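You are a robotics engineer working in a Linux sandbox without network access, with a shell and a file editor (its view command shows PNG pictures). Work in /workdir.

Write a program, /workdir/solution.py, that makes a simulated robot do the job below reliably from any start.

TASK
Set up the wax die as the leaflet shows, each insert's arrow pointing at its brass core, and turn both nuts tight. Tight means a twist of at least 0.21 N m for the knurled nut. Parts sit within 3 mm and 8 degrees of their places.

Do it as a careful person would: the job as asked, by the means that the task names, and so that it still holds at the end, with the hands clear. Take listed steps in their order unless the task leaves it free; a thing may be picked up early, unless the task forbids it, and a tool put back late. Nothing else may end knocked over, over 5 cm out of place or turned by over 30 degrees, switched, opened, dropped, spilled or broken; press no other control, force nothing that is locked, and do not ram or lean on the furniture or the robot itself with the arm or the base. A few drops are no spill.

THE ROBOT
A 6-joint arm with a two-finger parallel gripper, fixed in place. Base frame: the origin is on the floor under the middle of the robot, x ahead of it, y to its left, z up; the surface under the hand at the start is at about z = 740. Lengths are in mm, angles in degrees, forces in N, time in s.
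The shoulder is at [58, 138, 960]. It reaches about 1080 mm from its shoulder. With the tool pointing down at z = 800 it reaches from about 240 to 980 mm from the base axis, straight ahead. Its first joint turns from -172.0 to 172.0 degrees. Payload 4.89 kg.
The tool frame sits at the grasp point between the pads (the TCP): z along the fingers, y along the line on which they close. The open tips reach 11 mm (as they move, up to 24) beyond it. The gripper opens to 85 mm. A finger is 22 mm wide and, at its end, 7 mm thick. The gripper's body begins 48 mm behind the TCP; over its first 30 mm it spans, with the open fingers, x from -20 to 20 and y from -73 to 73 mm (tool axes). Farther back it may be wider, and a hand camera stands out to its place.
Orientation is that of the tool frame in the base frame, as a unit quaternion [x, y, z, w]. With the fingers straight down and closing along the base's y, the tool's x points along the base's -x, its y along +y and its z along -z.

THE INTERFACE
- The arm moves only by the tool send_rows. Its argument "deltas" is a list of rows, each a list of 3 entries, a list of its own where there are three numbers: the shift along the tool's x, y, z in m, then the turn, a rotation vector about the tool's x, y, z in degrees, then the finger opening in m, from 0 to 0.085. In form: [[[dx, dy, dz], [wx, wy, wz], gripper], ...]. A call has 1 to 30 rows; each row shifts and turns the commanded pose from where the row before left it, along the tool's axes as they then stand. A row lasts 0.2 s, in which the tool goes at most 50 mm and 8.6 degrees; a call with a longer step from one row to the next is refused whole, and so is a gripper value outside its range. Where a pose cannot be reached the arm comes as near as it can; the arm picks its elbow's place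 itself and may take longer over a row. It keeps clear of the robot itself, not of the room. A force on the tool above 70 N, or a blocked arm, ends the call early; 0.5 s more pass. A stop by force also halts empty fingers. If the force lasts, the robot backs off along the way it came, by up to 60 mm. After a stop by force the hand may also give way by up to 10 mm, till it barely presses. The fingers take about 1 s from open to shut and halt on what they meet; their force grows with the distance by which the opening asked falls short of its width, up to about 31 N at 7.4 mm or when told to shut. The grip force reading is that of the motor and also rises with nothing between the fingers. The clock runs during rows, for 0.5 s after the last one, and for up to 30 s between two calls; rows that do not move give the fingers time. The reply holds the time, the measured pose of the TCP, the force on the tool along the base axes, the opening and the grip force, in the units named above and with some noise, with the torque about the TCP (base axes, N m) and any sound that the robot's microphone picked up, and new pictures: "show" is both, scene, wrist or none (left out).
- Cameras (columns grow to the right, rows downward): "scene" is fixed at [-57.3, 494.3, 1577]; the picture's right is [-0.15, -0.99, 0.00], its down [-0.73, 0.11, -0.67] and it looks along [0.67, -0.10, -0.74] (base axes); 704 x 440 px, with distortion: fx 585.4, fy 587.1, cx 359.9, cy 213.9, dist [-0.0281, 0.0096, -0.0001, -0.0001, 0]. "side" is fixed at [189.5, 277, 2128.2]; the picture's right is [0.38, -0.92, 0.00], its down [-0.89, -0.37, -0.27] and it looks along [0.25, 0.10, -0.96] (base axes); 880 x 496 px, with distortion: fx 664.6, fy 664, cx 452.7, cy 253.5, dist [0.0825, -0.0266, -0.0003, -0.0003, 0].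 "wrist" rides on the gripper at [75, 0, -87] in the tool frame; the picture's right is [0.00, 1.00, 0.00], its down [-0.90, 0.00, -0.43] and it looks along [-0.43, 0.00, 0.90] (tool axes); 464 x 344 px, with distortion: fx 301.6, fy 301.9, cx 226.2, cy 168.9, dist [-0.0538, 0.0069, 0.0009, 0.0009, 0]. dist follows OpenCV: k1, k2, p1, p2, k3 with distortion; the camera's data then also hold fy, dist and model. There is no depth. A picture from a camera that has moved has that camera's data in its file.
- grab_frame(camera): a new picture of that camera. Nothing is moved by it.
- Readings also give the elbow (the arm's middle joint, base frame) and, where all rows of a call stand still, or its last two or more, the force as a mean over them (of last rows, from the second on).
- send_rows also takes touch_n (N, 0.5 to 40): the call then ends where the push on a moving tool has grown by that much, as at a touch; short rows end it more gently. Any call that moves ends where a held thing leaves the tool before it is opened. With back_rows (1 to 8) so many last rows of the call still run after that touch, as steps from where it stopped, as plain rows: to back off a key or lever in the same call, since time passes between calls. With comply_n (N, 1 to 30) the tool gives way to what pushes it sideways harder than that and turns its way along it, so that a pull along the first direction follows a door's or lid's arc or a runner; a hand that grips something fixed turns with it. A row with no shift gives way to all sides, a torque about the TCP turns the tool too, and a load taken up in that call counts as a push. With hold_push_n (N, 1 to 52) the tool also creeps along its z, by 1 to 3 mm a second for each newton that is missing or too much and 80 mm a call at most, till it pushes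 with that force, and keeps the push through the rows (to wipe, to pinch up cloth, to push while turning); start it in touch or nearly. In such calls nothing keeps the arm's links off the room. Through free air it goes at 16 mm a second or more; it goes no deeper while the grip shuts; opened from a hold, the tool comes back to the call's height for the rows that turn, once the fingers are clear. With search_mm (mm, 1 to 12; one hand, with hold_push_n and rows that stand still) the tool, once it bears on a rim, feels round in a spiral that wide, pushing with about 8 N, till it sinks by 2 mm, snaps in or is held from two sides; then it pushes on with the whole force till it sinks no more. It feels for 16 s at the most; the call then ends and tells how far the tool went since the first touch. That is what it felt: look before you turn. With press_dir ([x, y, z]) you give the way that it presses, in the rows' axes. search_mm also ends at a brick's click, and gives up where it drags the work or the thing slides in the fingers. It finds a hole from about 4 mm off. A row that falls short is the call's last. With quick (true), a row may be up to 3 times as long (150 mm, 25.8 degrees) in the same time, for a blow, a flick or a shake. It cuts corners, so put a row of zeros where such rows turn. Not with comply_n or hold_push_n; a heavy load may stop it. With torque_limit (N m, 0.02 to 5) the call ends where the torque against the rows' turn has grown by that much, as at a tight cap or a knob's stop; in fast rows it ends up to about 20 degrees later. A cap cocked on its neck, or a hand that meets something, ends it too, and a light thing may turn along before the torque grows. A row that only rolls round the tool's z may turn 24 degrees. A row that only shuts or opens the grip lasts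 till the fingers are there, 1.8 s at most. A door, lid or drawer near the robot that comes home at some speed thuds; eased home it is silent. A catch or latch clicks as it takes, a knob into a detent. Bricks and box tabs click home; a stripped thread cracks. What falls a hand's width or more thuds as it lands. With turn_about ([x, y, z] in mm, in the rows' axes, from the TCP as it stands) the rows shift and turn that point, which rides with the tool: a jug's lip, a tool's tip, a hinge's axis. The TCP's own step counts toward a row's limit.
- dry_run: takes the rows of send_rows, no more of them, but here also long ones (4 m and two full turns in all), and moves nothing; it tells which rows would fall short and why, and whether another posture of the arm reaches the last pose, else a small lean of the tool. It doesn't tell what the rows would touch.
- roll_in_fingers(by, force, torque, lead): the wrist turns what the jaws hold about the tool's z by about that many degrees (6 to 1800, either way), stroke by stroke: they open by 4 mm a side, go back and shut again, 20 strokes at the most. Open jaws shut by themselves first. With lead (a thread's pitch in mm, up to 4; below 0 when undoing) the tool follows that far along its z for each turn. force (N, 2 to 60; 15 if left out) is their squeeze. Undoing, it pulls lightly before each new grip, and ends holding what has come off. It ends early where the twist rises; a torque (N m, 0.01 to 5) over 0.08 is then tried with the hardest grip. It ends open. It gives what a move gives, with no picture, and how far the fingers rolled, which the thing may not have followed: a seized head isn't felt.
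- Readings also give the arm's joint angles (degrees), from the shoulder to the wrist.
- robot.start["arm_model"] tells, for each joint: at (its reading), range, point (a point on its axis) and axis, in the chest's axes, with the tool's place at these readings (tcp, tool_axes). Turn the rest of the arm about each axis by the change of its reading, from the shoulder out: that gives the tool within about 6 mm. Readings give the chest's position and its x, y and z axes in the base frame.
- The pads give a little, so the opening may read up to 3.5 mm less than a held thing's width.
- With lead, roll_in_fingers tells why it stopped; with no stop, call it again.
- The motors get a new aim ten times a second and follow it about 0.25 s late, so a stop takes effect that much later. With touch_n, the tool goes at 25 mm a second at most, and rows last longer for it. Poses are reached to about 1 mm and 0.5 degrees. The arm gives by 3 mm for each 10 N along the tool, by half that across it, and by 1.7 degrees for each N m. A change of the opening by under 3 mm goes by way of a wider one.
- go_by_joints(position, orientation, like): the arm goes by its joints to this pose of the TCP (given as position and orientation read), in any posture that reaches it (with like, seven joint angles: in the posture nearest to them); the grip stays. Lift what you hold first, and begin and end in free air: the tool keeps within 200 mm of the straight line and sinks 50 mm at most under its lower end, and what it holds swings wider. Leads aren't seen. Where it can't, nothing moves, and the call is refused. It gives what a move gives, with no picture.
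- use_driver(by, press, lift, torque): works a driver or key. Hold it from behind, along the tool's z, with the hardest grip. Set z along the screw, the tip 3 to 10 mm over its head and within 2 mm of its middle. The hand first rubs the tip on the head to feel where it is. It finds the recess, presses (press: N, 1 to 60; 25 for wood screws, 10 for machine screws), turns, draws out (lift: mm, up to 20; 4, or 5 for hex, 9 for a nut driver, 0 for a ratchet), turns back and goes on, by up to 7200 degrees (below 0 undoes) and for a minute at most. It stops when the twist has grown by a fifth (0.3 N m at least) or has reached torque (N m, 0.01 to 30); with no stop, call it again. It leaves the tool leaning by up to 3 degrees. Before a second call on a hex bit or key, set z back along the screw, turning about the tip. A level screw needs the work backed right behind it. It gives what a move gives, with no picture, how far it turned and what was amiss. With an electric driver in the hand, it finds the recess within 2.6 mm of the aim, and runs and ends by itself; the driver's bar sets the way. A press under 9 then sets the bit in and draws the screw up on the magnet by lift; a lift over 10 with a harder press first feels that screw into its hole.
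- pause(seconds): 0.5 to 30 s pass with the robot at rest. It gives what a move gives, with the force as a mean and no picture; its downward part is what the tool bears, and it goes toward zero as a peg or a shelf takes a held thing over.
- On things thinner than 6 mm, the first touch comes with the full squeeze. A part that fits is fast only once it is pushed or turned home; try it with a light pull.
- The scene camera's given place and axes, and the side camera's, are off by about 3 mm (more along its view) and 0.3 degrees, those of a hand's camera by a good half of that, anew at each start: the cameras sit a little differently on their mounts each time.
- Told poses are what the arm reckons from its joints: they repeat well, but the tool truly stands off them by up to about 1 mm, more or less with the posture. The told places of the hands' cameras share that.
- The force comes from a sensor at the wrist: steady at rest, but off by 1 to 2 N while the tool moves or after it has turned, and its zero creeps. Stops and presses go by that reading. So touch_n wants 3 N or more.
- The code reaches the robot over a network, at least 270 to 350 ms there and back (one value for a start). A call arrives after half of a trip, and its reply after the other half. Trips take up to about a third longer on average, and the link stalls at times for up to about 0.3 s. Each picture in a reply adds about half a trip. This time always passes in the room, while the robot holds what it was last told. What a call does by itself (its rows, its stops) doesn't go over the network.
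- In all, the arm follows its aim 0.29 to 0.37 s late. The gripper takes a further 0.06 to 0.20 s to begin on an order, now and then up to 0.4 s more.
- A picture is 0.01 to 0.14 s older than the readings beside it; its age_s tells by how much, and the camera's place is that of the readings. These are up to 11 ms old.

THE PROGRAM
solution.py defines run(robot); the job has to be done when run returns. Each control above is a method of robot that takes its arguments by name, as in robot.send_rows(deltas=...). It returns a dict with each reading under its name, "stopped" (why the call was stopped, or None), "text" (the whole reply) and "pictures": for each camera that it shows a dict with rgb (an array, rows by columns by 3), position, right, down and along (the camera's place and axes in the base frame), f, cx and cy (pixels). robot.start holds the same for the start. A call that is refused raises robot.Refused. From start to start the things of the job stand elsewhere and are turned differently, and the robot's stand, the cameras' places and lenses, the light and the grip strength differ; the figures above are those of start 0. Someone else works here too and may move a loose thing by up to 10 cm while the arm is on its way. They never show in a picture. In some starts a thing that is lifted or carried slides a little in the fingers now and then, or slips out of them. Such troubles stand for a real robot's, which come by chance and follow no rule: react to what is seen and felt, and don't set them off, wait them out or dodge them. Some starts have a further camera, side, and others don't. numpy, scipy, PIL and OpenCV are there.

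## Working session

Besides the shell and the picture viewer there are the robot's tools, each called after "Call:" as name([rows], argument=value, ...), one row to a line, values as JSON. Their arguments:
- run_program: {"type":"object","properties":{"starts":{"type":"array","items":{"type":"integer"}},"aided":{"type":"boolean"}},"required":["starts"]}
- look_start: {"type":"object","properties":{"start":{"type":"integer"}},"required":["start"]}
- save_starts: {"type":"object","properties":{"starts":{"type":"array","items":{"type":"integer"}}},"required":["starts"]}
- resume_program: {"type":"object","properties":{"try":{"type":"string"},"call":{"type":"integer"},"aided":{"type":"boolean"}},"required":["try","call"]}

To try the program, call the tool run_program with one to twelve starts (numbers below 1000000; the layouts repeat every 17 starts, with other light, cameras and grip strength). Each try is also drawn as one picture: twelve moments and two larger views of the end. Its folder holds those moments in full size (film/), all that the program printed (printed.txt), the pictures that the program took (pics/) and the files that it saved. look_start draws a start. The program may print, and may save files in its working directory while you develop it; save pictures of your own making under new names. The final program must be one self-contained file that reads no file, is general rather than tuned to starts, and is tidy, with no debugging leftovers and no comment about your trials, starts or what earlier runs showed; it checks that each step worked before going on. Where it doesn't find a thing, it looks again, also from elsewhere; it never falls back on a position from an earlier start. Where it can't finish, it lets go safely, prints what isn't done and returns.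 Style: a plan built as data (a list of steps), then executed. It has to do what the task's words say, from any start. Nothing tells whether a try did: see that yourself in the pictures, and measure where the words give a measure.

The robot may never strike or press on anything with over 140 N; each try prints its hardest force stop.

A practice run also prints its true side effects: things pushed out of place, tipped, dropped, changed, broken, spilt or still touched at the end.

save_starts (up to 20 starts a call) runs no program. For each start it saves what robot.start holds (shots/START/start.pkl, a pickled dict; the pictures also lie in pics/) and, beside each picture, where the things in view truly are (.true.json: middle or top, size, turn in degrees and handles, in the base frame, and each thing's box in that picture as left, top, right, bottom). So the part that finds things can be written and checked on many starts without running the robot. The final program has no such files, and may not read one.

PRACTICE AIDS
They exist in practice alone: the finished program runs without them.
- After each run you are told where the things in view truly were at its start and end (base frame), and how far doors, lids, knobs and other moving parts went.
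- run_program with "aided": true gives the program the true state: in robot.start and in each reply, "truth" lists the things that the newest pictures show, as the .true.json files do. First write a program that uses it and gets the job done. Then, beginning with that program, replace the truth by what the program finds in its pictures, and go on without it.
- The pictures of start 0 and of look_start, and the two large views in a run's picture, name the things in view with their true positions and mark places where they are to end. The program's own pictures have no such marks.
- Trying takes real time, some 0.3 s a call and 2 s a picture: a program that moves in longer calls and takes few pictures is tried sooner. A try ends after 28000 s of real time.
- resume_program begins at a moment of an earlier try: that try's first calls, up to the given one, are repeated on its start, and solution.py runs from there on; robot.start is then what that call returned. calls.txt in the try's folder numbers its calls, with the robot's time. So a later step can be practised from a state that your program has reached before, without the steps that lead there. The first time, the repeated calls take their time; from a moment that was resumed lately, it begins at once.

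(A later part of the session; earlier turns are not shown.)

Call:
run_program(starts=[51,52,53,54,55,56,57,58], aided=true)

```text
start 51: the program ran to its end; ended at 180 s after 71 calls; force stops 0; side effects: none; picture: runs/014_start51/film.png
truly, at the start (base frame, mm): ring core middle [504.0, 722.0, 757.0], turned -146.0 degrees; guide dowel middle [553.0, 219.0, 756.0], turned -144.0 degrees; head insert middle [438.0, 652.0, 756.0], turned 176.0 degrees; ring core middle [481.0, 690.0, 757.0], turned -31.0 degrees; guide dowel middle [610.0, 270.0, 756.0], turned -115.0 degrees; head insert middle [648.0, 512.0, 756.0], turned 101.0 degrees; upper die half middle [461.0, 334.0, 748.0], turned -34.0 degrees; nozzle bush middle [586.0, 522.0, 752.0], turned -120.0 degrees; knurled nut middle [571.0, 148.0, 748.0], turned 65.0 degrees; knurled nut middle [794.0, 136.0, 748.0], turned 61.0 degrees
truly, at the end (base frame, mm): ring core middle [628.0, 502.0, 750.0], turned -77.0 degrees; guide dowel middle [553.0, 219.0, 756.0], turned -144.0 degrees; head insert middle [438.0, 652.0, 756.0], turned 176.0 degrees; ring core middle [481.0, 690.0, 757.0], turned -31.0 degrees; guide dowel middle [610.0, 270.0, 756.0], turned -115.0 degrees; head insert middle [648.0, 512.0, 756.0], turned 102.0 degrees; upper die half middle [461.0, 334.0, 748.0], turned -34.0 degrees; nozzle bush middle [586.0, 522.0, 752.0], turned -120.0 degrees; knurled nut middle [571.0, 148.0, 748.0], turned 65.0 degrees; knurled nut middle [794.0, 136.0, 748.0], turned 61.0 degrees; parts block middle [481.0, 559.0, 749.0], turned -45.0 degrees; leaflet middle [803.0, 591.0, 873.0], turned -46.0 degrees; cast signet ring middle [335.0, 651.0, 743.0], turned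 14.0 degrees; cast oval ring middle [376.0, 691.0, 746.0], turned -123.0 degrees; cast ribbed ring middle [292.0, 608.0, 744.0], turned -132.0 degrees; cast signet ring middle [416.0, 740.0, 743.0], turned 133.0 degrees
ine 1769, in f
    log('STEP',title,f"#{_S.get('n')} cpu {time.process_time():.0f}"); _S['step']=title; return act(*a)
                                                                                                ~~~^^^^
  File "solution.py", line 1607, in fit_part
    setbacks += not self.recover()
                    ~~~~~~~~~~~~^^
  File "solution.py", line 1585, in recover
    self.eyes.look_round(lost.kind, self.grasp.part.middle, lost.middle)
    ~~~~~~~~~~~~~~~~~~~~^^^^^^^^^^^^^^^^^^^^^^^^^^^^^^^^^^^^^^^^^^^^^^^^
  File "solution.py", line 1745, in f
    if after: after(self,r,b,*a)
              ~~~~~^^^^^^^^^^^^^
TypeError: <lambda>() takes 5 positional arguments but 6 were given

real 309 cpu 65

start 52: the program ran to its end; ended at 161 s after 65 calls; force stops 0; side effects: none; picture: runs/014_start52/film.png
truly, at the start (base frame, mm): ring core middle [541.0, 605.0, 757.0], turned -71.0 degrees; guide dowel middle [369.0, 302.0, 756.0], turned -3.0 degrees; head insert middle [400.0, 539.0, 756.0], turned 100.0 degrees; ring core middle [621.0, 473.0, 757.0], turned 79.0 degrees; guide dowel middle [431.0, 633.0, 756.0], turned -127.0 degrees; head insert middle [691.0, 430.0, 756.0], turned 149.0 degrees; upper die half middle [537.0, 275.0, 748.0], turned -48.0 degrees; nozzle bush middle [718.0, 392.0, 752.0], turned -65.0 degrees; knurled nut middle [723.0, -29.0, 748.0], turned 52.0 degrees; knurled nut middle [745.0, 204.0, 748.0], turned -19.0 degrees
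truly, at the end (base frame, mm): ring core middle [595.0, 489.0, 750.0], turned -19.0 degrees; guide dowel middle [369.0, 302.0, 756.0], turned -3.0 degrees; head insert middle [400.0, 539.0, 756.0], turned 100.0 degrees; ring core middle [621.0, 473.0, 757.0], turned 79.0 degrees; guide dowel middle [431.0, 633.0, 756.0], turned -127.0 degrees; head insert middle [691.0, 430.0, 756.0], turned 149.0 degrees; upper die half middle [537.0, 275.0, 748.0], turned -48.0 degrees; nozzle bush middle [718.0, 392.0, 752.0], turned -65.0 degrees; knurled nut middle [723.0, -29.0, 748.0], turned 52.0 degrees; knurled nut middle [745.0, 204.0, 748.0], turned -19.0 degrees; parts block middle [481.0, 488.0, 749.0], turned -45.0 degrees; leaflet middle [817.0, 490.0, 873.0], turned -45.0 degrees; cast oval ring middle [375.0, 621.0, 746.0], turned -123.0 degrees; cast signet ring middle [334.0, 581.0, 743.0], turned 14.0 degrees; cast ribbed ring middle [292.0, 538.0, 744.0], turned -132.0 degrees; cast signet ring middle [416.0, 669.0, 743.0], turned 133.0 degrees
ine 1769, in f
    log('STEP',title,f"#{_S.get('n')} cpu {time.process_time():.0f}"); _S['step']=title; return act(*a)
                                                                                                ~~~^^^^
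  File "solution.py", line 1607, in fit_part
    setbacks += not self.recover()
                    ~~~~~~~~~~~~^^
  File "solution.py", line 1585, in recover
    self.eyes.look_round(lost.kind, self.grasp.part.middle, lost.middle)
    ~~~~~~~~~~~~~~~~~~~~^^^^^^^^^^^^^^^^^^^^^^^^^^^^^^^^^^^^^^^^^^^^^^^^
  File "solution.py", line 1745, in f
    if after: after(self,r,b,*a)
              ~~~~~^^^^^^^^^^^^^
TypeError: <lambda>() takes 5 positional arguments but 6 were given

real 365 cpu 96

start 53: the program ran to its end; ended at 164 s after 66 calls; force stops 0; side effects: none; picture: runs/014_start53/film.png
truly, at the start (base frame, mm): ring core middle [601.0, 657.0, 757.0], turned 38.0 degrees; guide dowel middle [822.0, 357.0, 756.0], turned 6.0 degrees; head insert middle [585.0, 560.0, 762.0], turned 45.0 degrees; ring core middle [661.0, 560.0, 763.0], turned -45.0 degrees; guide dowel middle [720.0, 462.0, 756.0], turned 138.0 degrees; head insert middle [613.0, 449.0, 756.0], turned 52.0 degrees; upper die half middle [697.0, 152.0, 748.0], turned -142.0 degrees; nozzle bush middle [412.0, 437.0, 752.0], turned 113.0 degrees; knurled nut middle [823.0, 203.0, 748.0], turned -14.0 degrees; knurled nut middle [879.0, 246.0, 748.0], turned -17.0 degrees
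truly, at the end (base frame, mm): ring core middle [601.0, 657.0, 757.0], turned 38.0 degrees; guide dowel middle [822.0, 357.0, 756.0], turned 6.0 degrees; head insert middle [585.0, 560.0, 762.0], turned 45.0 degrees; ring core middle [707.0, 375.0, 773.0], turned -33.0 degrees; guide dowel middle [720.0, 462.0, 756.0], turned 138.0 degrees; head insert middle [613.0, 449.0, 756.0], turned 52.0 degrees; upper die half middle [697.0, 152.0, 748.0], turned -142.0 degrees; nozzle bush middle [412.0, 437.0, 752.0], turned 113.0 degrees; knurled nut middle [823.0, 203.0, 748.0], turned -14.0 degrees; knurled nut middle [879.0, 246.0, 748.0], turned -17.0 degrees; leaflet middle [948.0, 460.0, 873.0], turned -42.0 degrees; parts block middle [587.0, 523.0, 749.0], turned -45.0 degrees; cast signet ring middle [440.0, 616.0, 743.0], turned 14.0 degrees; cast oval ring middle [481.0, 656.0, 746.0], turned -123.0 degrees; cast ribbed ring middle [398.0, 573.0, 744.0], turned -132.0 degrees; cast signet ring middle [522.0, 705.0, 743.0], turned 133.0 degrees
ine 1769, in f
    log('STEP',title,f"#{_S.get('n')} cpu {time.process_time():.0f}"); _S['step']=title; return act(*a)
                                                                                                ~~~^^^^
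  File "solution.py", line 1607, in fit_part
    setbacks += not self.recover()
                    ~~~~~~~~~~~~^^
  File "solution.py", line 1585, in recover
    self.eyes.look_round(lost.kind, self.grasp.part.middle, lost.middle)
    ~~~~~~~~~~~~~~~~~~~~^^^^^^^^^^^^^^^^^^^^^^^^^^^^^^^^^^^^^^^^^^^^^^^^
  File "solution.py", line 1745, in f
    if after: after(self,r,b,*a)
              ~~~~~^^^^^^^^^^^^^
TypeError: <lambda>() takes 5 positional arguments but 6 were given

real 295 cpu 60

start 54: the program ran to its end; ended at 263 s after 90 calls; force stops 0; side effects: none; picture: runs/014_start54/film.png
truly, at the start (base frame, mm): ring core middle [626.0, 796.0, 757.0], turned -169.0 degrees; guide dowel middle [725.0, 325.0, 756.0], turned -157.0 degrees; head insert middle [553.0, 735.0, 756.0], turned -133.0 degrees; ring core middle [669.0, 678.0, 757.0], turned -70.0 degrees; guide dowel middle [850.0, 451.0, 756.0], turned -124.0 degrees; head insert middle [604.0, 552.0, 762.0], turned 43.0 degrees; upper die half middle [602.0, 258.0, 748.0], turned -141.0 degrees; nozzle bush middle [458.0, 615.0, 752.0], turned -165.0 degrees; knurled nut middle [844.0, 213.0, 748.0], turned -56.0 degrees; knurled nut middle [835.0, 288.0, 748.0], turned -17.0 degrees; parts block middle [568.0, 555.0, 749.0], turned -47.0 degrees; cast ribbed ring middle [398.0, 644.0, 744.0], turned -132.0 degrees
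truly, at the end (base frame, mm): ring core middle [689.0, 385.0, 755.0], turned 53.0 degrees; guide dowel middle [725.0, 325.0, 756.0], turned -157.0 degrees; head insert middle [553.0, 735.0, 756.0], turned -133.0 degrees; ring core middle [669.0, 678.0, 757.0], turned -70.0 degrees; guide dowel middle [850.0, 451.0, 756.0], turned -124.0 degrees; head insert middle [604.0, 552.0, 762.0], turned 43.0 degrees; upper die half middle [602.0, 258.0, 748.0], turned -141.0 degrees; nozzle bush middle [458.0, 615.0, 752.0], turned -165.0 degrees; knurled nut middle [844.0, 213.0, 748.0], turned -56.0 degrees; knurled nut middle [835.0, 288.0, 748.0], turned -17.0 degrees; parts block middle [568.0, 555.0, 749.0], turned -47.0 degrees; leaflet middle [928.0, 590.0, 873.0], turned -43.0 degrees; cast signet ring middle [440.0, 687.0, 743.0], turned 14.0 degrees; cast oval ring middle [481.0, 727.0, 746.0], turned -123.0 degrees; cast ribbed ring middle [398.0, 644.0, 744.0], turned -132.0 degrees; cast signet ring middle [522.0, 776.0, 743.0], turned 133.0 degrees
ine 1769, in f
    log('STEP',title,f"#{_S.get('n')} cpu {time.process_time():.0f}"); _S['step']=title; return act(*a)
                                                                                                ~~~^^^^
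  File "solution.py", line 1607, in fit_part
    setbacks += not self.recover()
                    ~~~~~~~~~~~~^^
  File "solution.py", line 1585, in recover
    self.eyes.look_round(lost.kind, self.grasp.part.middle, lost.middle)
    ~~~~~~~~~~~~~~~~~~~~^^^^^^^^^^^^^^^^^^^^^^^^^^^^^^^^^^^^^^^^^^^^^^^^
  File "solution.py", line 1745, in f
    if after: after(self,r,b,*a)
              ~~~~~^^^^^^^^^^^^^
TypeError: <lambda>() takes 5 positional arguments but 6 were given

real 400 cpu 102

start 55: the program ran to its end; ended at 163 s after 65 calls; force stops 0; side effects: none; picture: runs/014_start55/film.png
truly, at the start (base frame, mm): ring core middle [629.0, 676.0, 757.0], turned -93.0 degrees; guide dowel middle [734.0, 611.0, 756.0], turned -162.0 degrees; head insert middle [496.0, 627.0, 762.0], turned 41.0 degrees; ring core middle [722.0, 542.0, 757.0], turned -127.0 degrees; guide dowel middle [558.0, 762.0, 756.0], turned -38.0 degrees; head insert middle [624.0, 535.0, 764.0], turned -14.0 degrees; upper die half middle [626.0, 257.0, 748.0], turned 110.0 degrees; nozzle bush middle [646.0, 441.0, 760.0], turned 170.0 degrees; knurled nut middle [964.0, 274.0, 748.0], turned -173.0 degrees; knurled nut middle [864.0, 356.0, 748.0], turned 95.0 degrees; cast oval ring middle [334.0, 734.0, 746.0], turned -86.0 degrees; cast ribbed ring middle [363.0, 679.0, 744.0], turned -132.0 degrees; broken ring middle [322.0, 805.0, 744.0], turned 148.0 degrees
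truly, at the end (base frame, mm): ring core middle [663.0, 625.0, 750.0], turned -56.0 degrees; guide dowel middle [734.0, 611.0, 756.0], turned -162.0 degrees; head insert middle [496.0, 627.0, 762.0], turned 41.0 degrees; ring core middle [722.0, 542.0, 757.0], turned -127.0 degrees; guide dowel middle [558.0, 762.0, 756.0], turned -38.0 degrees; head insert middle [624.0, 535.0, 764.0], turned -14.0 degrees; upper die half middle [626.0, 257.0, 748.0], turned 110.0 degrees; nozzle bush middle [646.0, 441.0, 760.0], turned 170.0 degrees; knurled nut middle [964.0, 274.0, 748.0], turned -173.0 degrees; knurled nut middle [864.0, 356.0, 748.0], turned 95.0 degrees; parts block middle [496.0, 591.0, 749.0], turned -49.0 degrees; leaflet middle [876.0, 650.0, 873.0], turned -45.0 degrees; cast signet ring middle [405.0, 722.0, 743.0], turned 14.0 degrees; cast oval ring middle [446.0, 762.0, 746.0], turned -123.0 degrees; cast ribbed ring middle [363.0, 679.0, 744.0], turned -132.0 degrees; cast signet ring middle [487.0, 811.0, 743.0], turned 133.0 degrees
ine 1769, in f
    log('STEP',title,f"#{_S.get('n')} cpu {time.process_time():.0f}"); _S['step']=title; return act(*a)
                                                                                                ~~~^^^^
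  File "solution.py", line 1607, in fit_part
    setbacks += not self.recover()
                    ~~~~~~~~~~~~^^
  File "solution.py", line 1585, in recover
    self.eyes.look_round(lost.kind, self.grasp.part.middle, lost.middle)
    ~~~~~~~~~~~~~~~~~~~~^^^^^^^^^^^^^^^^^^^^^^^^^^^^^^^^^^^^^^^^^^^^^^^^
  File "solution.py", line 1745, in f
    if after: after(self,r,b,*a)
              ~~~~~^^^^^^^^^^^^^
TypeError: <lambda>() takes 5 positional arguments but 6 were given

real 280 cpu 56

start 56: the program ran to its end; ended at 162 s after 60 calls; force stops 0; side effects: none; picture: runs/014_start56/film.png
truly, at the start (base frame, mm): ring core middle [450.0, 759.0, 757.0], turned 87.0 degrees; guide dowel middle [514.0, 350.0, 756.0], turned -147.0 degrees; head insert middle [529.0, 429.0, 756.0], turned -119.0 degrees; ring core middle [613.0, 601.0, 757.0], turned -86.0 degrees; guide dowel middle [543.0, 524.0, 764.0], turned 86.0 degrees; head insert middle [643.0, 579.0, 756.0], turned 23.0 degrees; upper die half middle [827.0, 212.0, 748.0], turned 43.0 degrees; nozzle bush middle [429.0, 403.0, 752.0], turned -61.0 degrees; knurled nut middle [636.0, 309.0, 748.0], turned -163.0 degrees; knurled nut middle [885.0, 361.0, 748.0], turned -159.0 degrees; cast ribbed ring middle [292.0, 679.0, 744.0], turned -132.0 degrees; parts block middle [481.0, 630.0, 749.0], turned -45.0 degrees; cast signet ring middle [334.0, 722.0, 743.0], turned 14.0 degrees; cast oval ring middle [263.0, 734.0, 746.0], turned -86.0 degrees; cast oval ring middle [375.0, 762.0, 746.0], turned -123.0 degrees; broken ring middle [305.0, 778.0, 744.0], turned 143.0 degrees
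truly, at the end (base frame, mm): ring core middle [450.0, 759.0, 757.0], turned 87.0 degrees; guide dowel middle [514.0, 350.0, 756.0], turned -147.0 degrees; head insert middle [529.0, 429.0, 756.0], turned -119.0 degrees; ring core middle [627.0, 543.0, 754.0], turned -44.0 degrees; guide dowel middle [543.0, 524.0, 764.0], turned 86.0 degrees; head insert middle [643.0, 579.0, 756.0], turned 23.0 degrees; upper die half middle [827.0, 212.0, 748.0], turned 43.0 degrees; nozzle bush middle [429.0, 403.0, 752.0], turned -61.0 degrees; knurled nut middle [636.0, 309.0, 748.0], turned -163.0 degrees; knurled nut middle [885.0, 361.0, 748.0], turned -159.0 degrees; parts block middle [481.0, 630.0, 749.0], turned -45.0 degrees; leaflet middle [807.0, 642.0, 873.0], turned -47.0 degrees; cast signet ring middle [334.0, 722.0, 743.0], turned 14.0 degrees; cast oval ring middle [375.0, 762.0, 746.0], turned -123.0 degrees; cast ribbed ring middle [292.0, 679.0, 744.0], turned -132.0 degrees; cast signet ring middle [416.0, 811.0, 743.0], turned 133.0 degrees
ine 1769, in f
    log('STEP',title,f"#{_S.get('n')} cpu {time.process_time():.0f}"); _S['step']=title; return act(*a)
                                                                                                ~~~^^^^
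  File "solution.py", line 1607, in fit_part
    setbacks += not self.recover()
                    ~~~~~~~~~~~~^^
  File "solution.py", line 1585, in recover
    self.eyes.look_round(lost.kind, self.grasp.part.middle, lost.middle)
    ~~~~~~~~~~~~~~~~~~~~^^^^^^^^^^^^^^^^^^^^^^^^^^^^^^^^^^^^^^^^^^^^^^^^
  File "solution.py", line 1745, in f
    if after: after(self,r,b,*a)
              ~~~~~^^^^^^^^^^^^^
TypeError: <lambda>() takes 5 positional arguments but 6 were given

real 283 cpu 58

start 57: the program ran to its end; ended at 156 s after 59 calls; force stops 0; side effects: none; picture: runs/014_start57/film.png
truly, at the start (base frame, mm): ring core middle [633.0, 635.0, 763.0], turned -43.0 degrees; guide dowel middle [699.0, 371.0, 756.0], turned 177.0 degrees; head insert middle [687.0, 675.0, 756.0], turned 173.0 degrees; ring core middle [760.0, 506.0, 757.0], turned 90.0 degrees; guide dowel middle [670.0, 740.0, 756.0], turned 163.0 degrees; head insert middle [620.0, 452.0, 756.0], turned -139.0 degrees; upper die half middle [959.0, 170.0, 748.0], turned -144.0 degrees; nozzle bush middle [716.0, 263.0, 752.0], turned 179.0 degrees; knurled nut middle [860.0, 196.0, 748.0], turned 27.0 degrees; knurled nut middle [915.0, 305.0, 748.0], turned 66.0 degrees
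truly, at the end (base frame, mm): ring core middle [647.0, 601.0, 775.0], turned -28.0 degrees; guide dowel middle [699.0, 371.0, 756.0], turned 177.0 degrees; head insert middle [687.0, 675.0, 756.0], turned 173.0 degrees; ring core middle [760.0, 506.0, 757.0], turned 90.0 degrees; guide dowel middle [670.0, 740.0, 756.0], turned 163.0 degrees; head insert middle [620.0, 452.0, 756.0], turned -139.0 degrees; upper die half middle [959.0, 170.0, 748.0], turned -144.0 degrees; nozzle bush middle [716.0, 263.0, 752.0], turned 179.0 degrees; knurled nut middle [860.0, 196.0, 748.0], turned 27.0 degrees; knurled nut middle [915.0, 305.0, 748.0], turned 66.0 degrees; parts block middle [599.0, 560.0, 749.0], turned -43.0 degrees; leaflet middle [972.0, 532.0, 873.0], turned -43.0 degrees; cast oval ring middle [517.0, 691.0, 746.0], turned -123.0 degrees; cast signet ring middle [476.0, 651.0, 743.0], turned 14.0 degrees; cast ribbed ring middle [433.0, 608.0, 744.0], turned -132.0 degrees; cast signet ring middle [557.0, 740.0, 743.0], turned 133.0 degrees
ine 1769, in f
    log('STEP',title,f"#{_S.get('n')} cpu {time.process_time():.0f}"); _S['step']=title; return act(*a)
                                                                                                ~~~^^^^
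  File "solution.py", line 1607, in fit_part
    setbacks += not self.recover()
                    ~~~~~~~~~~~~^^
  File "solution.py", line 1585, in recover
    self.eyes.look_round(lost.kind, self.grasp.part.middle, lost.middle)
    ~~~~~~~~~~~~~~~~~~~~^^^^^^^^^^^^^^^^^^^^^^^^^^^^^^^^^^^^^^^^^^^^^^^^
  File "solution.py", line 1745, in f
    if after: after(self,r,b,*a)
              ~~~~~^^^^^^^^^^^^^
TypeError: <lambda>() takes 5 positional arguments but 6 were given

real 276 cpu 55

start 58: the program ran to its end; ended at 158 s after 59 calls; force stops 0; side effects: none; picture: runs/014_start58/film.png
truly, at the start (base frame, mm): ring core middle [559.0, 537.0, 757.0], turned 63.0 degrees; guide dowel middle [579.0, 524.0, 744.0], turned -17.0 degrees; head insert middle [558.0, 615.0, 756.0], turned -152.0 degrees; ring core middle [597.0, 591.0, 757.0], turned 127.0 degrees; guide dowel middle [562.0, 478.0, 764.0], turned 18.0 degrees; head insert middle [425.0, 515.0, 762.0], turned 44.0 degrees; upper die half middle [491.0, 249.0, 748.0], turned -3.0 degrees; nozzle bush middle [518.0, 687.0, 752.0], turned 44.0 degrees; knurled nut middle [760.0, 203.0, 748.0], turned -86.0 degrees; knurled nut middle [916.0, 292.0, 748.0], turned 39.0 degrees; parts block middle [389.0, 518.0, 749.0], turned -46.0 degrees; cast ribbed ring middle [292.0, 608.0, 744.0], turned -132.0 degrees; cast signet ring middle [335.0, 651.0, 743.0], turned 14.0 degrees; cast oval ring middle [376.0, 691.0, 746.0], turned -123.0 degrees; cast oval ring middle [263.0, 664.0, 746.0], turned -86.0 degrees; broken ring middle [306.0, 707.0, 744.0], turned 143.0 degrees
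truly, at the end (base frame, mm): ring core middle [581.0, 578.0, 750.0], turned 29.0 degrees; guide dowel middle [579.0, 524.0, 744.0], turned -17.0 degrees; head insert middle [558.0, 615.0, 756.0], turned -152.0 degrees; ring core middle [597.0, 591.0, 757.0], turned 127.0 degrees; guide dowel middle [562.0, 478.0, 764.0], turned 18.0 degrees; head insert middle [425.0, 515.0, 762.0], turned 44.0 degrees; upper die half middle [491.0, 249.0, 748.0], turned -3.0 degrees; nozzle bush middle [518.0, 687.0, 752.0], turned 44.0 degrees; knurled nut middle [760.0, 203.0, 748.0], turned -86.0 degrees; knurled nut middle [916.0, 292.0, 748.0], turned 39.0 degrees; leaflet middle [828.0, 560.0, 873.0], turned -45.0 degrees; parts block middle [389.0, 518.0, 749.0], turned -46.0 degrees; cast ribbed ring middle [292.0, 608.0, 744.0], turned -132.0 degrees; cast signet ring middle [416.0, 740.0, 743.0], turned 133.0 degrees
ine 1769, in f
    log('STEP',title,f"#{_S.get('n')} cpu {time.process_time():.0f}"); _S['step']=title; return act(*a)
                                                                                                ~~~^^^^
  File "solution.py", line 1607, in fit_part
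    setbacks += not self.recover()
                    ~~~~~~~~~~~~^^
  File "solution.py", line 1585, in recover
    self.eyes.look_round(lost.kind, self.grasp.part.middle, lost.middle)
    ~~~~~~~~~~~~~~~~~~~~^^^^^^^^^^^^^^^^^^^^^^^^^^^^^^^^^^^^^^^^^^^^^^^^
  File "solution.py", line 1745, in f
    if after: after(self,r,b,*a)
              ~~~~~^^^^^^^^^^^^^
TypeError: <lambda>() takes 5 positional arguments but 6 were given

real 356 cpu 99
```

```bash
cd /workdir && ls && wc -l src/* devtail.py x_drop.py && cat build.sh && cat devtail.py && cat x_drop.py
```

```text
build.sh
coarse.pkl
data
dev.py
devtail.py
e20.py
e21.py
e22.py
ed.py
exp_collect.py
exp_nut.py
geo.py
mont.py
pics
plot.py
rec.py
runs
shots
solution.py
src
src_v1
src_v2
src_v3
start0
stats.py
t1.py
t10.py
t11.py
t12.py
t13.py
t14.py
t15.py
t16.py
t17.py
t18.py
t19.py
t2.py
t20.py
t21.py
t22.py
t23.py
t24.py
t25.py
t3.py
t4.py
t5.py
t6.py
t7.py
t8.py
t9.py
truth.py
v
x_drop.py
   23 src/00_head.py
  137 src/10_geometry.py
  188 src/20_shapes.py
  438 src/30_vision.py
  125 src/40_arm.py
  228 src/50_bench.py
  209 src/60_eyes.py
  369 src/70_job.py
   64 devtail.py
   51 x_drop.py
 1832 total
#!/bin/bash
cd /workdir; cat src/*.py > solution.py; [ "$1" != final ] && cat devtail.py >> solution.py; [ -n "$2" ] && cat $2 >> solution.py; python3 -c "import solution"


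# ---- DEV
import pickle,time,traceback,builtins
np.set_printoptions(suppress=True,precision=2,linewidth=220)
_LOG=[];_REC=[];_S={}
def log(*a): _LOG.append(' '.join(str(x) for x in a))
def print(*a): log('PRINT',*a); builtins.print(*a)
def _t(th): return f"{th.kind.name.split()[-1]}{th.middle.round(1)} t{th.tilt:.1f} y{bearing(th.pose[:3,0]):.1f} s{th.score:.2f}"
def _p(P): return f"{P[:3,3].round(2)} r{rotvec_of(P[:3,:3]).round(1)}"
class _Robot:
    def __init__(s,r): s.r=r; s.start=r.start; s.Refused=r.Refused; s.n=0
    def __getattr__(s,name):
        def f(**kw):
            r=getattr(s.r,name)(**kw); s.n+=1; _S['n']=s.n
            if name=='grab_frame': _S['truth']=r.get('truth'); return r
            extra=[l for l in r['text'].split('\n') if l.split(':')[0] not in('time','position','orientation','ft_force','mean force','ft_torque','opening','finger_force','joint angles','elbow',"joints allow a turn about the tool's z of",'chest position','chest axes')]
            o={k:v for k,v in kw.items() if k!='deltas'}
            log('   ' if o or extra else '     .',f"#{s.n} t{r['time']}",name[:4],o,r['position'],'F',r.get('mean force') or r['ft_force'],'M',r['ft_torque'],'o',r['opening'],r['finger_force'],' | '.join(extra).replace("the force on the tool changed by as much as was asked; the commanded pose now lies on the row's line, as far along as the tool got",'touch'))
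            return r
        return f
def _wrap(cls,name,after=None,before=None):
    g=getattr(cls,name,None)
    if g is None: return
    def f(self,*a,**k):
        b=before(self,*a) if before else None
        r=g(self,*a,**k)
        if after: after(self,r,b,*a)
        return r
    setattr(cls,name,f)
def _dump(th): return None if th is None else (th.kind.name,th.pose.copy(),th.sunk,th.score)
def _snap(self,v,b):
    F=_S['F'];B=self.bench
    _REC.append(dict(n=_S['n'],rgb=cv2.imencode('.png',v.rgb)[1],told=v.told,focus=v.focus,centre=v.centre,dist=v.distortion,tool=self.arm.pose,opening=self.arm.reading['opening'],held=_dump(F.held),truth=_S.get('truth'),who=[f.name for f in traceback.extract_stack() if f.name!='f'][-8:-1],fitted=[_dump(t) for t in B.fitted] if B else [],loose=[_dump(t) for t in B.loose] if B else []))
_wrap(Eyes,'snap',_snap)
_wrap(Eyes,'calibrate',lambda s,r,b:log('CALIB',_t(s.bench.die),s.wrist.mount,s.wrist.cast,edge_support(s.bench.die,r,top_only=True).round(2)))
def _stock(s): return '; '.join(_t(t) for t in s.bench.loose)+' hints '+'; '.join(_t(t) for t in sorted(s.hints,key=lambda t:-t.score)[:3])+f' ({len(s.hints)}) clutter {len(s.bench.clutter)}'
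_wrap(Eyes,'survey',lambda s,r,b,*a:log('SURVEY',f'{time.process_time()-b:.0f}s',_stock(s)),lambda s,*a:time.process_time())
_wrap(Eyes,'look_round',lambda s,r,b,k,p:log('ROUND',f"#{_S['n']}",k.name,p.round(),'; '.join(_t(t) for t in s.bench.loose if t.kind is k),'TRUE',[(t['centre'],t['tilt']) for t in _S.get('truth') or [] if t['name']==k.name]))
_wrap(Eyes,'inspect',lambda s,r,b,g:log(' inspect',f"#{_S['n']}",_t(g),'->',r[0] and _t(r[0]),_tr(g.kind,(r[0] or g).middle)))
def _tr(kind,pos):
    T=[t for t in _S.get('truth') or [] if t['name']==kind.name]
    if not T: return ''
    t=min(T,key=lambda t:np.linalg.norm(t['centre']-pos)); return f"TRUE-est {(t['centre']-pos).round(1)} t{t['tilt']} y{t['yaw']}"
_wrap(Fitter,'pick_up',None,lambda s,g,v:log(' pick','yaw/lean',*[np.round(x) for x in yaw_and_lean(g.hand[:3,:3])],f'w{g.width} o{g.opening} gap{g.gap:.1f} cost{g.cost:.1f}','STAGE' if g.stand is not None else ''))
_wrap(Fitter,'look_at_held',lambda s,r,b,*a:log(' held',f"#{_S['n']}",s.held.middle,'change',s.held.middle-b[:3,3],rotvec_of(s.held.pose[:3,:3]@b[:3,:3].T),f's{s.held.score:.2f}',_tr(s.held.kind,s.carried().middle)),lambda s,*a:s.held.pose.copy())
_wrap(Fitter,'let_go',None,lambda s,*a:s.held and log(' let go: foot in die',local(s.bench.die.pose,apply(s.carried().pose,-s.held.kind.height/2*EZ))-15*EZ))
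_wrap(Fitter,'seated',lambda s,r,b,st,*a:log(' seated',r and f'{local(s.homes(st)[0],r.middle).round(1)} s{r.score:.2f}',_tr(st.kind,s.homes(st)[0][:3,3])))
_wrap(Fitter,'wrench',lambda s,r,b,*a:log(f' wrench {r:.2f}'))
def _step(title,act):
    def f(*a):
        log('STEP',title,f"#{_S.get('n')} cpu {time.process_time():.0f}"); _S['step']=title; return act(*a)
    return f
PLAN=[(t,_step(t,a),*r) for t,a,*r in PLAN]
_wrap(Fitter,'__init__',lambda s,*a:_S.update(F=s))
_run=run
def run(robot):
    t=time.time()
    try: _run(_Robot(robot))
    except Exception: print(traceback.format_exc()[-700:])
    finally:
        open('log.txt','w').write('\n'.join(_LOG)+'\n'); E=_S['F'].eyes;B=E.bench
        pickle.dump(dict(rec=_REC,mount=E.wrist.mount,cast=E.wrist.cast,die=B and B.die.pose,block=B and B.block and B.block.pose,leaflet=B and B.leaflet,start={k:v for k,v in robot.start.items()}),open('rec.pkl','wb'))
        builtins.print(f'real {time.time()-t:.0f} cpu {time.process_time():.0f}')


# ---- DEV drop experiment
_rng=np.random.default_rng(int(time.time()*1000)%100000)
_carry=Fitter.carry_to
def _truth(kind):
    return [t for t in _S.get('truth') or [] if t['name']==kind.name]
def _carry2(self,hand):
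    if _S.get('drops',0)<=0 or self.grasp.stand is not None or apart(hand,self.arm.pose)<20: return _carry(self,hand)
    _S['drops']-=1; arm=self.arm; B=self.bench
    way=B.route(hand,self.held.skin(10)); st=[];p=arm.pose
    for g in way: st+=arm.path(p,g,30); p=g
    big=[s for t in B.scenery(self.held.kind) if t.kind.hole_depth for s in t.solids()]
    near=[i for i,s in enumerate(st) if i>2 and clearance(np.array([[*s[:2,3],745]]),big)<(50 if self.held.kind is UPPER_HALF else 18)]
    near=[i for i in near if apart(st[i],st[i-1])>5 or i==near[-1]]
    k=int(_rng.choice(near)); rows=[];p=arm.pose
    for i,s in enumerate(st[:k+4]+[st[min(k+3,len(st)-1)]]*3):
        d=inv(p)@s; d=np.round(np.r_[d[:3,3],rotvec_of(d[:3,:3])],1); p=nudged(p,d)
        rows.append([(d[:3]/1000).tolist(),d[3:].tolist(),(self.grasp.width+4)/1000 if i>=k else 0])
    for i in range(0,len(rows),30):
        arm.reading=self.robot.send_rows(deltas=rows[i:i+30])
        if arm.reading['stopped']: break
    arm.grip(0,still=6)
    r=self.robot.grab_frame(camera='scene'); log('DROP',f"#{_S['n']}",self.held.kind.name,'at die',local(B.die.pose,st[k][:3,3])[:2].round(),[(local(B.die.pose,t['centre']).round()-15*EZ,t['tilt']) for t in _truth(self.held.kind)])
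    _S['dropped']=st[k][:3,3]
    raise Trouble('dev drop')
Fitter.carry_to=_carry2
_survey=Eyes.survey
def _survey2(self,extra_views=(),shift=0.0):
    if extra_views: return _survey(self,extra_views,shift)
    raise Missing('dev: no survey')
Eyes.survey=_survey2
def _tolerant(title,act):
    def f(F,*a):
        _S['drops']=DROPS.get(a[0].kind,1) if a else 0
        try: act(F,*a); log('RESULT ok',title)
        except Trouble as t:
            print('FAILED',title,t); F.recover()
            for t in _truth(a[0].kind):
                c=np.array(t['centre'],float)
                if all(np.linalg.norm(c-p.middle)>4 for p in F.bench.fitted):
                    log('EXTRA',f"#{_S['n']}",t)
                    for sw,sl in((-45,35),(45,35),(95,15),(0,15),(-95,15)): F.eyes.look_at(c,sw,215 if a[0].kind is UPPER_HALF else 165,sl)
            if a[0].kind is UPPER_HALF: raise
    return f
DROPS={DOWEL:2,UPPER_HALF:2}
PLAN=[(t,_tolerant(t,a),*r) for t,a,*r in PLAN[:11]]
Fitter.run_down=lambda s,d:None
def print(*a):
    log('PRINT',*a)
    if a[0].startswith(('FAILED','Stopping')) or 'Error' in a[0]: builtins.print(*a)
```

```bash
cd /workdir && cat src/00_head.py src/10_geometry.py src/20_shapes.py
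```

```text
"""Sets up the wax die: cores, inserts, dowels, upper half, bush, and both nuts turned tight.

Lengths are in mm and angles in degrees. A pose is a 4 x 4 matrix in the base frame.
"""
from copy import copy
from dataclasses import dataclass, field
from functools import cached_property, lru_cache
from itertools import product

import cv2
import numpy as np
from numpy.linalg import inv
from scipy.spatial.transform import Rotation

BENCH_Z = 740.0


class Trouble(Exception):
    """A step did not work out."""


class Missing(Trouble):
    """A part can't be found, however hard it is looked for."""


# ---------------------------------------------------------------- geometry

EX, EY, EZ = np.eye(3)
FINGERS_DOWN = np.diag([-1.0, 1.0, -1.0])
UNIT_CIRCLE = np.array([(np.cos(a), np.sin(a)) for a in np.radians(range(0, 360, 15))])
UNIT_SQUARE = np.array([(1, 1), (-1, 1), (-1, -1), (1, -1)])


def unit(v):
    return v / np.maximum(np.linalg.norm(v, axis=-1, keepdims=True), 1e-9)


def ramp(x, zero, one):
    return np.clip((x - zero) / (one - zero), 0, 1)


def wrap(degrees):
    return (degrees + 180) % 360 - 180


def bearing(v):
    return np.degrees(np.arctan2(v[1], v[0]))


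def angle(a, b):
    return np.degrees(np.arccos(np.clip(unit(a) @ unit(b), -1, 1)))


def turn(rotvec):
    """Rotation matrix of a rotation vector in degrees."""
    return cv2.Rodrigues(np.radians(np.asarray(rotvec, float)))[0]


def rotvec_of(matrix):
    return Rotation.from_matrix(matrix).as_rotvec(degrees=True)


def swing(a, b):
    """Rotation vector of the shortest turn from direction a to direction b."""
    return unit(np.cross(a, b)) * angle(a, b)


def pose_of(position=(0, 0, 0), rotation=np.eye(3)):
    pose = np.eye(4)
    pose[:3, :3], pose[:3, 3] = rotation, position
    return pose


def apply(pose, points):
    return np.asarray(points, float) @ pose[:3, :3].T + pose[:3, 3]


def local(pose, points):
    return (np.asarray(points, float) - pose[:3, 3]) @ pose[:3, :3]


def shifted(pose, shift):
    return pose_of(pose[:3, 3] + shift, pose[:3, :3])


def nudged(pose, change):
    """The pose shifted by change[:3] and turned by change[3:], along its own axes."""
    return pose @ pose_of(change[:3], turn(change[3:]))


def turned(pose, rotvec):
    """The pose turned about its own origin by a rotation vector in the base frame."""
    return pose_of(pose[:3, 3], turn(rotvec) @ pose[:3, :3])


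def lattice(*axes):
    return np.stack(np.meshgrid(*axes), -1).astype(float)


def apart(a, b):
    """Level distance between two poses."""
    return np.linalg.norm(a[:2, 3] - b[:2, 3])


def hand_rotation(yaw, lean=np.zeros(3)):
    """Fingers down with the hand camera facing `yaw`, then leant by a level rotation vector."""
    return turn(lean) @ turn(yaw * EZ) @ FINGERS_DOWN


def yaw_and_lean(rotation):
    lean = swing(-EZ, rotation[:, 2])
    return bearing(-(turn(-lean) @ rotation)[:, 0]), lean


class Solid:
    """A box, or a cylinder along its own z."""

    def __init__(self, size, middle=(0, 0, 0), is_round=False, frame=np.eye(4)):
        self.size = np.array(size, float)
        self.is_round = is_round
        self.pose = frame @ pose_of(middle)

    @property
    def top(self):
        return self.pose[2, 3] + self.size[2] / 2

    def at(self, frame):
        return Solid(self.size, is_round=self.is_round, frame=frame @ self.pose)

    def grown(self, margin):
        return Solid(self.size + 2 * margin, is_round=self.is_round, frame=self.pose)

    def distance(self, points):
        """Signed distance of points from the surface."""
        p = np.abs(local(self.pose, points))
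        if self.is_round:
            p = np.stack([np.hypot(p[..., 0], p[..., 1]), p[..., 2]], -1)
        q = p - self.size[-p.shape[-1]:] / 2
        return np.linalg.norm(np.maximum(q, 0), axis=-1) + np.minimum(q.max(-1), 0)

    def corners(self):
        """Points round the foot, then round the top."""
        rim = UNIT_CIRCLE if self.is_round else UNIT_SQUARE
        return apply(self.pose, np.column_stack([np.tile(rim, (2, 1)), np.repeat((-1, 1), len(rim))]) * self.size / 2)

    def skin(self, spacing):
        """Points that cover its faces."""
        grid = lattice(*(np.linspace(-1, 1, int(np.ceil(s / spacing)) + 1) for s in self.size))
        points = grid[np.abs(grid).max(-1) == 1]
        if self.is_round:
            points[:, :2] /= np.maximum(np.linalg.norm(points[:, :2], axis=1, keepdims=True), 1)
        return apply(self.pose, points * self.size / 2)


def clearance(points, solids, enough=40.0):
    """Least distance from the points to the solids, counted up to `enough`."""
    middle = points.mean(0)
    radius = np.linalg.norm(points - middle, axis=1).max()
    near = [s for s in solids if s.distance(middle) < radius + enough]
    return min([enough] + [s.distance(points).min() for s in near])


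# ---------------------------------------------------------------- shapes of the things

def circle(x, y, diameter):
    return UNIT_CIRCLE * diameter / 2 + (x, y)


def oblong(x, y, length, width):
    return UNIT_SQUARE * (length / 2, width / 2) + (x, y)


def both_ways(*outlines):
    return tuple(side * outline for outline in outlines for side in (1, -1))


def cylinder(diameter, height, middle=(0, 0, 0)):
    return Solid((diameter, diameter, height), middle, is_round=True)


@dataclass(frozen=True, eq=False)
class Kind:
    """A sort of thing. Its frame sits in its middle, with z up when it stands upright."""
    name: str
    size: tuple
    colour: str
    solids: tuple           # the first is the one that bears the top face
    marks: tuple = ()       # outlines on the top face
    pierced: bool = False   # whether these are holes that go right through
    hole_depth: float = 0.0     # how far a part can sink into it
    bevel: float = 0.0
    bite: float = 0.0       # how far the fingertips reach below the top
    tumbles: tuple = ()     # turns from upright in which it can also rest
    reversible: bool = False  # alike at both ends
    count: int = 2

    @property
    def height(self):
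        return self.size[2]

    @property
    def is_round(self):
        return self.solids[0].is_round


CORE = Kind("ring core", (20, 20, 34), "brass", (cylinder(20, 34),),
            bevel=1.7, bite=14, tumbles=(90 * EY,), reversible=True)
INSERT = Kind("head insert", (18, 10, 32), "copper", (Solid((18, 10, 32)),),
              marks=(np.array([[0, 4.4], [-6.3, -3.8], [6.3, -3.8]]),),
              bevel=0.5, bite=12, tumbles=(90 * EX, 90 * EY))
DOWEL = Kind("guide dowel", (8, 8, 32), "black", (cylinder(8, 32),),
             bevel=1.3, bite=11, tumbles=(90 * EY,), reversible=True)
BUSH = Kind("nozzle bush", (22, 22, 24), "brass",
            (cylinder(22, 12, (0, 0, 6)), cylinder(10, 12, (0, 0, -6))),
            marks=(circle(0, 0, 13),), bevel=1.4, bite=10, tumbles=(62 * EY, 90 * EY, 180 * EY), count=1)
NUT = Kind("knurled nut", (28, 28, 16), "steel",
           (cylinder(27.5, 11, (0, 0, 2.5)), cylinder(18, 5, (0, 0, -5.5))),
           marks=(circle(0, 0, 8.4),), pierced=True, bite=12, tumbles=(90 * EY, 180 * EY))
UPPER_HALF = Kind("upper die half", (164, 54, 16), "blue", (Solid((164, 54, 16)),),
                  marks=(circle(0, 0, 10.4),) + both_ways(
                      circle(25, 0, 20.8), oblong(25, 18.25, 19, 11), circle(-47, 16, 9),
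                      circle(68, 0, 9.4)), pierced=True, hole_depth=16, bite=12, count=1)
SMALL_PARTS = (CORE, INSERT, DOWEL, BUSH, NUT)
DIE = Kind("lower die half", (164, 54, 30), "steel",
           (Solid((164.4, 54.4, 22), (0, 0, 4)), Solid((220, 96, 8), (0, 0, -11)),
            cylinder(8, 34, (68, 0, 32)), cylinder(8, 34, (-68, 0, 32)),
            *(cylinder(9, 3, (x, y, -5.5)) for x in (-99, 99) for y in (-37, 37))),
           marks=both_ways(circle(25, 0, 24.2), oblong(25, 18.25, 18.4, 10.4), circle(-47, 16, 8.2)), hole_depth=14)
BLOCK = Kind("parts block", (210, 104, 18), "wood", (Solid((210, 104, 18)),), hole_depth=12)
UPRIGHT = (np.zeros(3),)
LEAFLET_WIDTH = 420
LEAFLET_SOLIDS = (Solid((LEAFLET_WIDTH + 20, 120, 300), (0, 60, 150), frame=pose_of(rotation=turn(-27 * EX))),
                  Solid((LEAFLET_WIDTH + 20, 80, 265), (0, 170, 132)))


@dataclass(eq=False)
class Thing:
    kind: Kind
    pose: np.ndarray
    sunk: float = 0.0       # length of its foot that is hidden in a hole
    score: float = 0.0      # how well the pictures bear it out, 0 to 1

    @property
    def middle(self):
        return self.pose[:3, 3]

    @property
    def tilt(self):
        return angle(self.pose[:3, 2], EZ)

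    def moved_to(self, pose):
        return Thing(self.kind, pose, self.sunk, self.score)

    def solids(self):
        """Its solids in the base frame, without what is sunk."""
        result = []
        for solid in self.kind.solids:
            x, y, z = solid.pose[:3, 3]
            top = z + solid.size[2] / 2
            foot = max(z - solid.size[2] / 2, self.sunk - self.kind.height / 2)
            if top > foot + 0.1:
                size = (*solid.size[:2], top - foot)
                result.append(Solid(size, (x, y, (top + foot) / 2), solid.is_round, self.pose))
        return result

    def overlaps(self, things):
        return clearance(self.solids()[0].pose[None, :3, 3], solids_of(things)) < 2.5

    def on_top(self, outline, side=1):
        return apply(self.pose, np.c_[outline, np.full(len(outline), side * self.kind.height / 2)])

    def marks_facing(self, eye):
        """The outlines of its marks that can be seen from the eye."""
        sides = (1, -1) if self.kind.pierced else (1,)
        return [self.on_top(mark, side) for side in sides for mark in self.kind.marks
                if angle(side * local(self.pose, eye) - self.kind.height / 2 * EZ, EZ) < 80]

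    def pieces(self, eye):
        """Corners of the patches that each look even: tops, holes, and flanks with the shade at their feet."""
        holes = self.marks_facing(eye) if self.kind.hole_depth else []
        result = [hole + unit(hole - hole.mean(0)) + 1.5 * EZ for hole in holes]
        for solid in self.solids():
            foot, top = np.split(solid.grown(1).corners(), 2)
            if solid.size[0] < 100:
                result.append(np.r_[foot, top])
                continue
            shade = foot + 6 * UNIT_SQUARE @ solid.pose[:3, :2].T
            result += [np.r_[shade[[i - 1, i]], foot[[i - 1, i]], top[[i - 1, i]] - 0.1 * EZ] for i in range(4)] + [top]
        return result

    def skin(self, spacing):
        return np.vstack([solid.skin(spacing) for solid in self.solids()])

    def lowest(self):
        return min(solid.corners()[:, 2].min() for solid in Thing(self.kind, self.pose).solids())

    def edges(self, eye, top_only=False):
        """Points, directions and weights along the edges that face the eye."""
        lines = []
        for solid in self.solids()[:1 if top_only else None]:
            slim = solid.size - (0, 0, min(2 * self.kind.bevel, solid.size[2] - 0.05))
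            foot, top = np.split(Solid(slim, is_round=solid.is_round, frame=solid.pose).corners(), 2)
            axis = solid.pose[:3, 2]
            following = np.roll(np.arange(len(top)), -1)
            side_seen = (np.cross(top[following] - top, axis) * (eye - top)).sum(1) > 0
            for i, j in enumerate(following):
                if side_seen[i] or (eye - top[i]) @ axis > 0:
                    lines.append((top[i], top[j], 1.0))
                if top_only:
                    continue
                if side_seen[i] or (eye - foot[i]) @ axis < 0:
                    lines.append((foot[i], foot[j], 0.3 if self.tilt < 30 else 1.0))
                if side_seen[i] != side_seen[j]:
                    lines.append((foot[j], top[j], 0.7))
        for mark in self.marks_facing(eye):
            lines += [(a, b, 1.0) for a, b in zip(mark, np.roll(mark, -1, 0))]
        rows = []
        for a, b, weight in lines:
            length = np.linalg.norm(b - a)
            count = int(np.clip(length / 2, 1, 30))
            rows += [(*(a + (b - a) * k / (count + 1)), *((b - a) / length), weight)
                     for k in range(1, count + 1)]
        rows = np.array(rows)
        return rows[:, :3], rows[:, 3:6], rows[:, 6]


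def solids_of(things):
    return [solid for thing in things for solid in thing.solids()]


def tip_reach(opening):
    """How far the fingertips stand beyond the TCP."""
    return min(24.0, np.sqrt(57.15 ** 2 - (opening / 2 - 4.9) ** 2) - 32)


def hand_solids(opening):
    """Fingers, gripper body and hand camera in the tool frame; the first six are the fingers."""
    tip, inner = tip_reach(opening), opening / 2
    fingers = [Solid((width, thickness, length), (0, side * (inner + thickness / 2), tip - back))
               for width, thickness, length, back in ((22, 7, 14, 7), (22, 14, 26, 25), (40, 32, 30, 53))
               for side in (1, -1)]
    return fingers + [Solid((40, 146, 30), (0, 0, -63)), Solid((84, 130, 60), (0, 0, -108)),
                      Solid((100, 100, 170), (0, 0, -220)), Solid((65, 50, 50), (72, 0, -100))]


@lru_cache(None)
def hand_points(opening):
    return np.vstack([s.skin(max(4, s.size.min() / 4)) for s in hand_solids(opening)])
```

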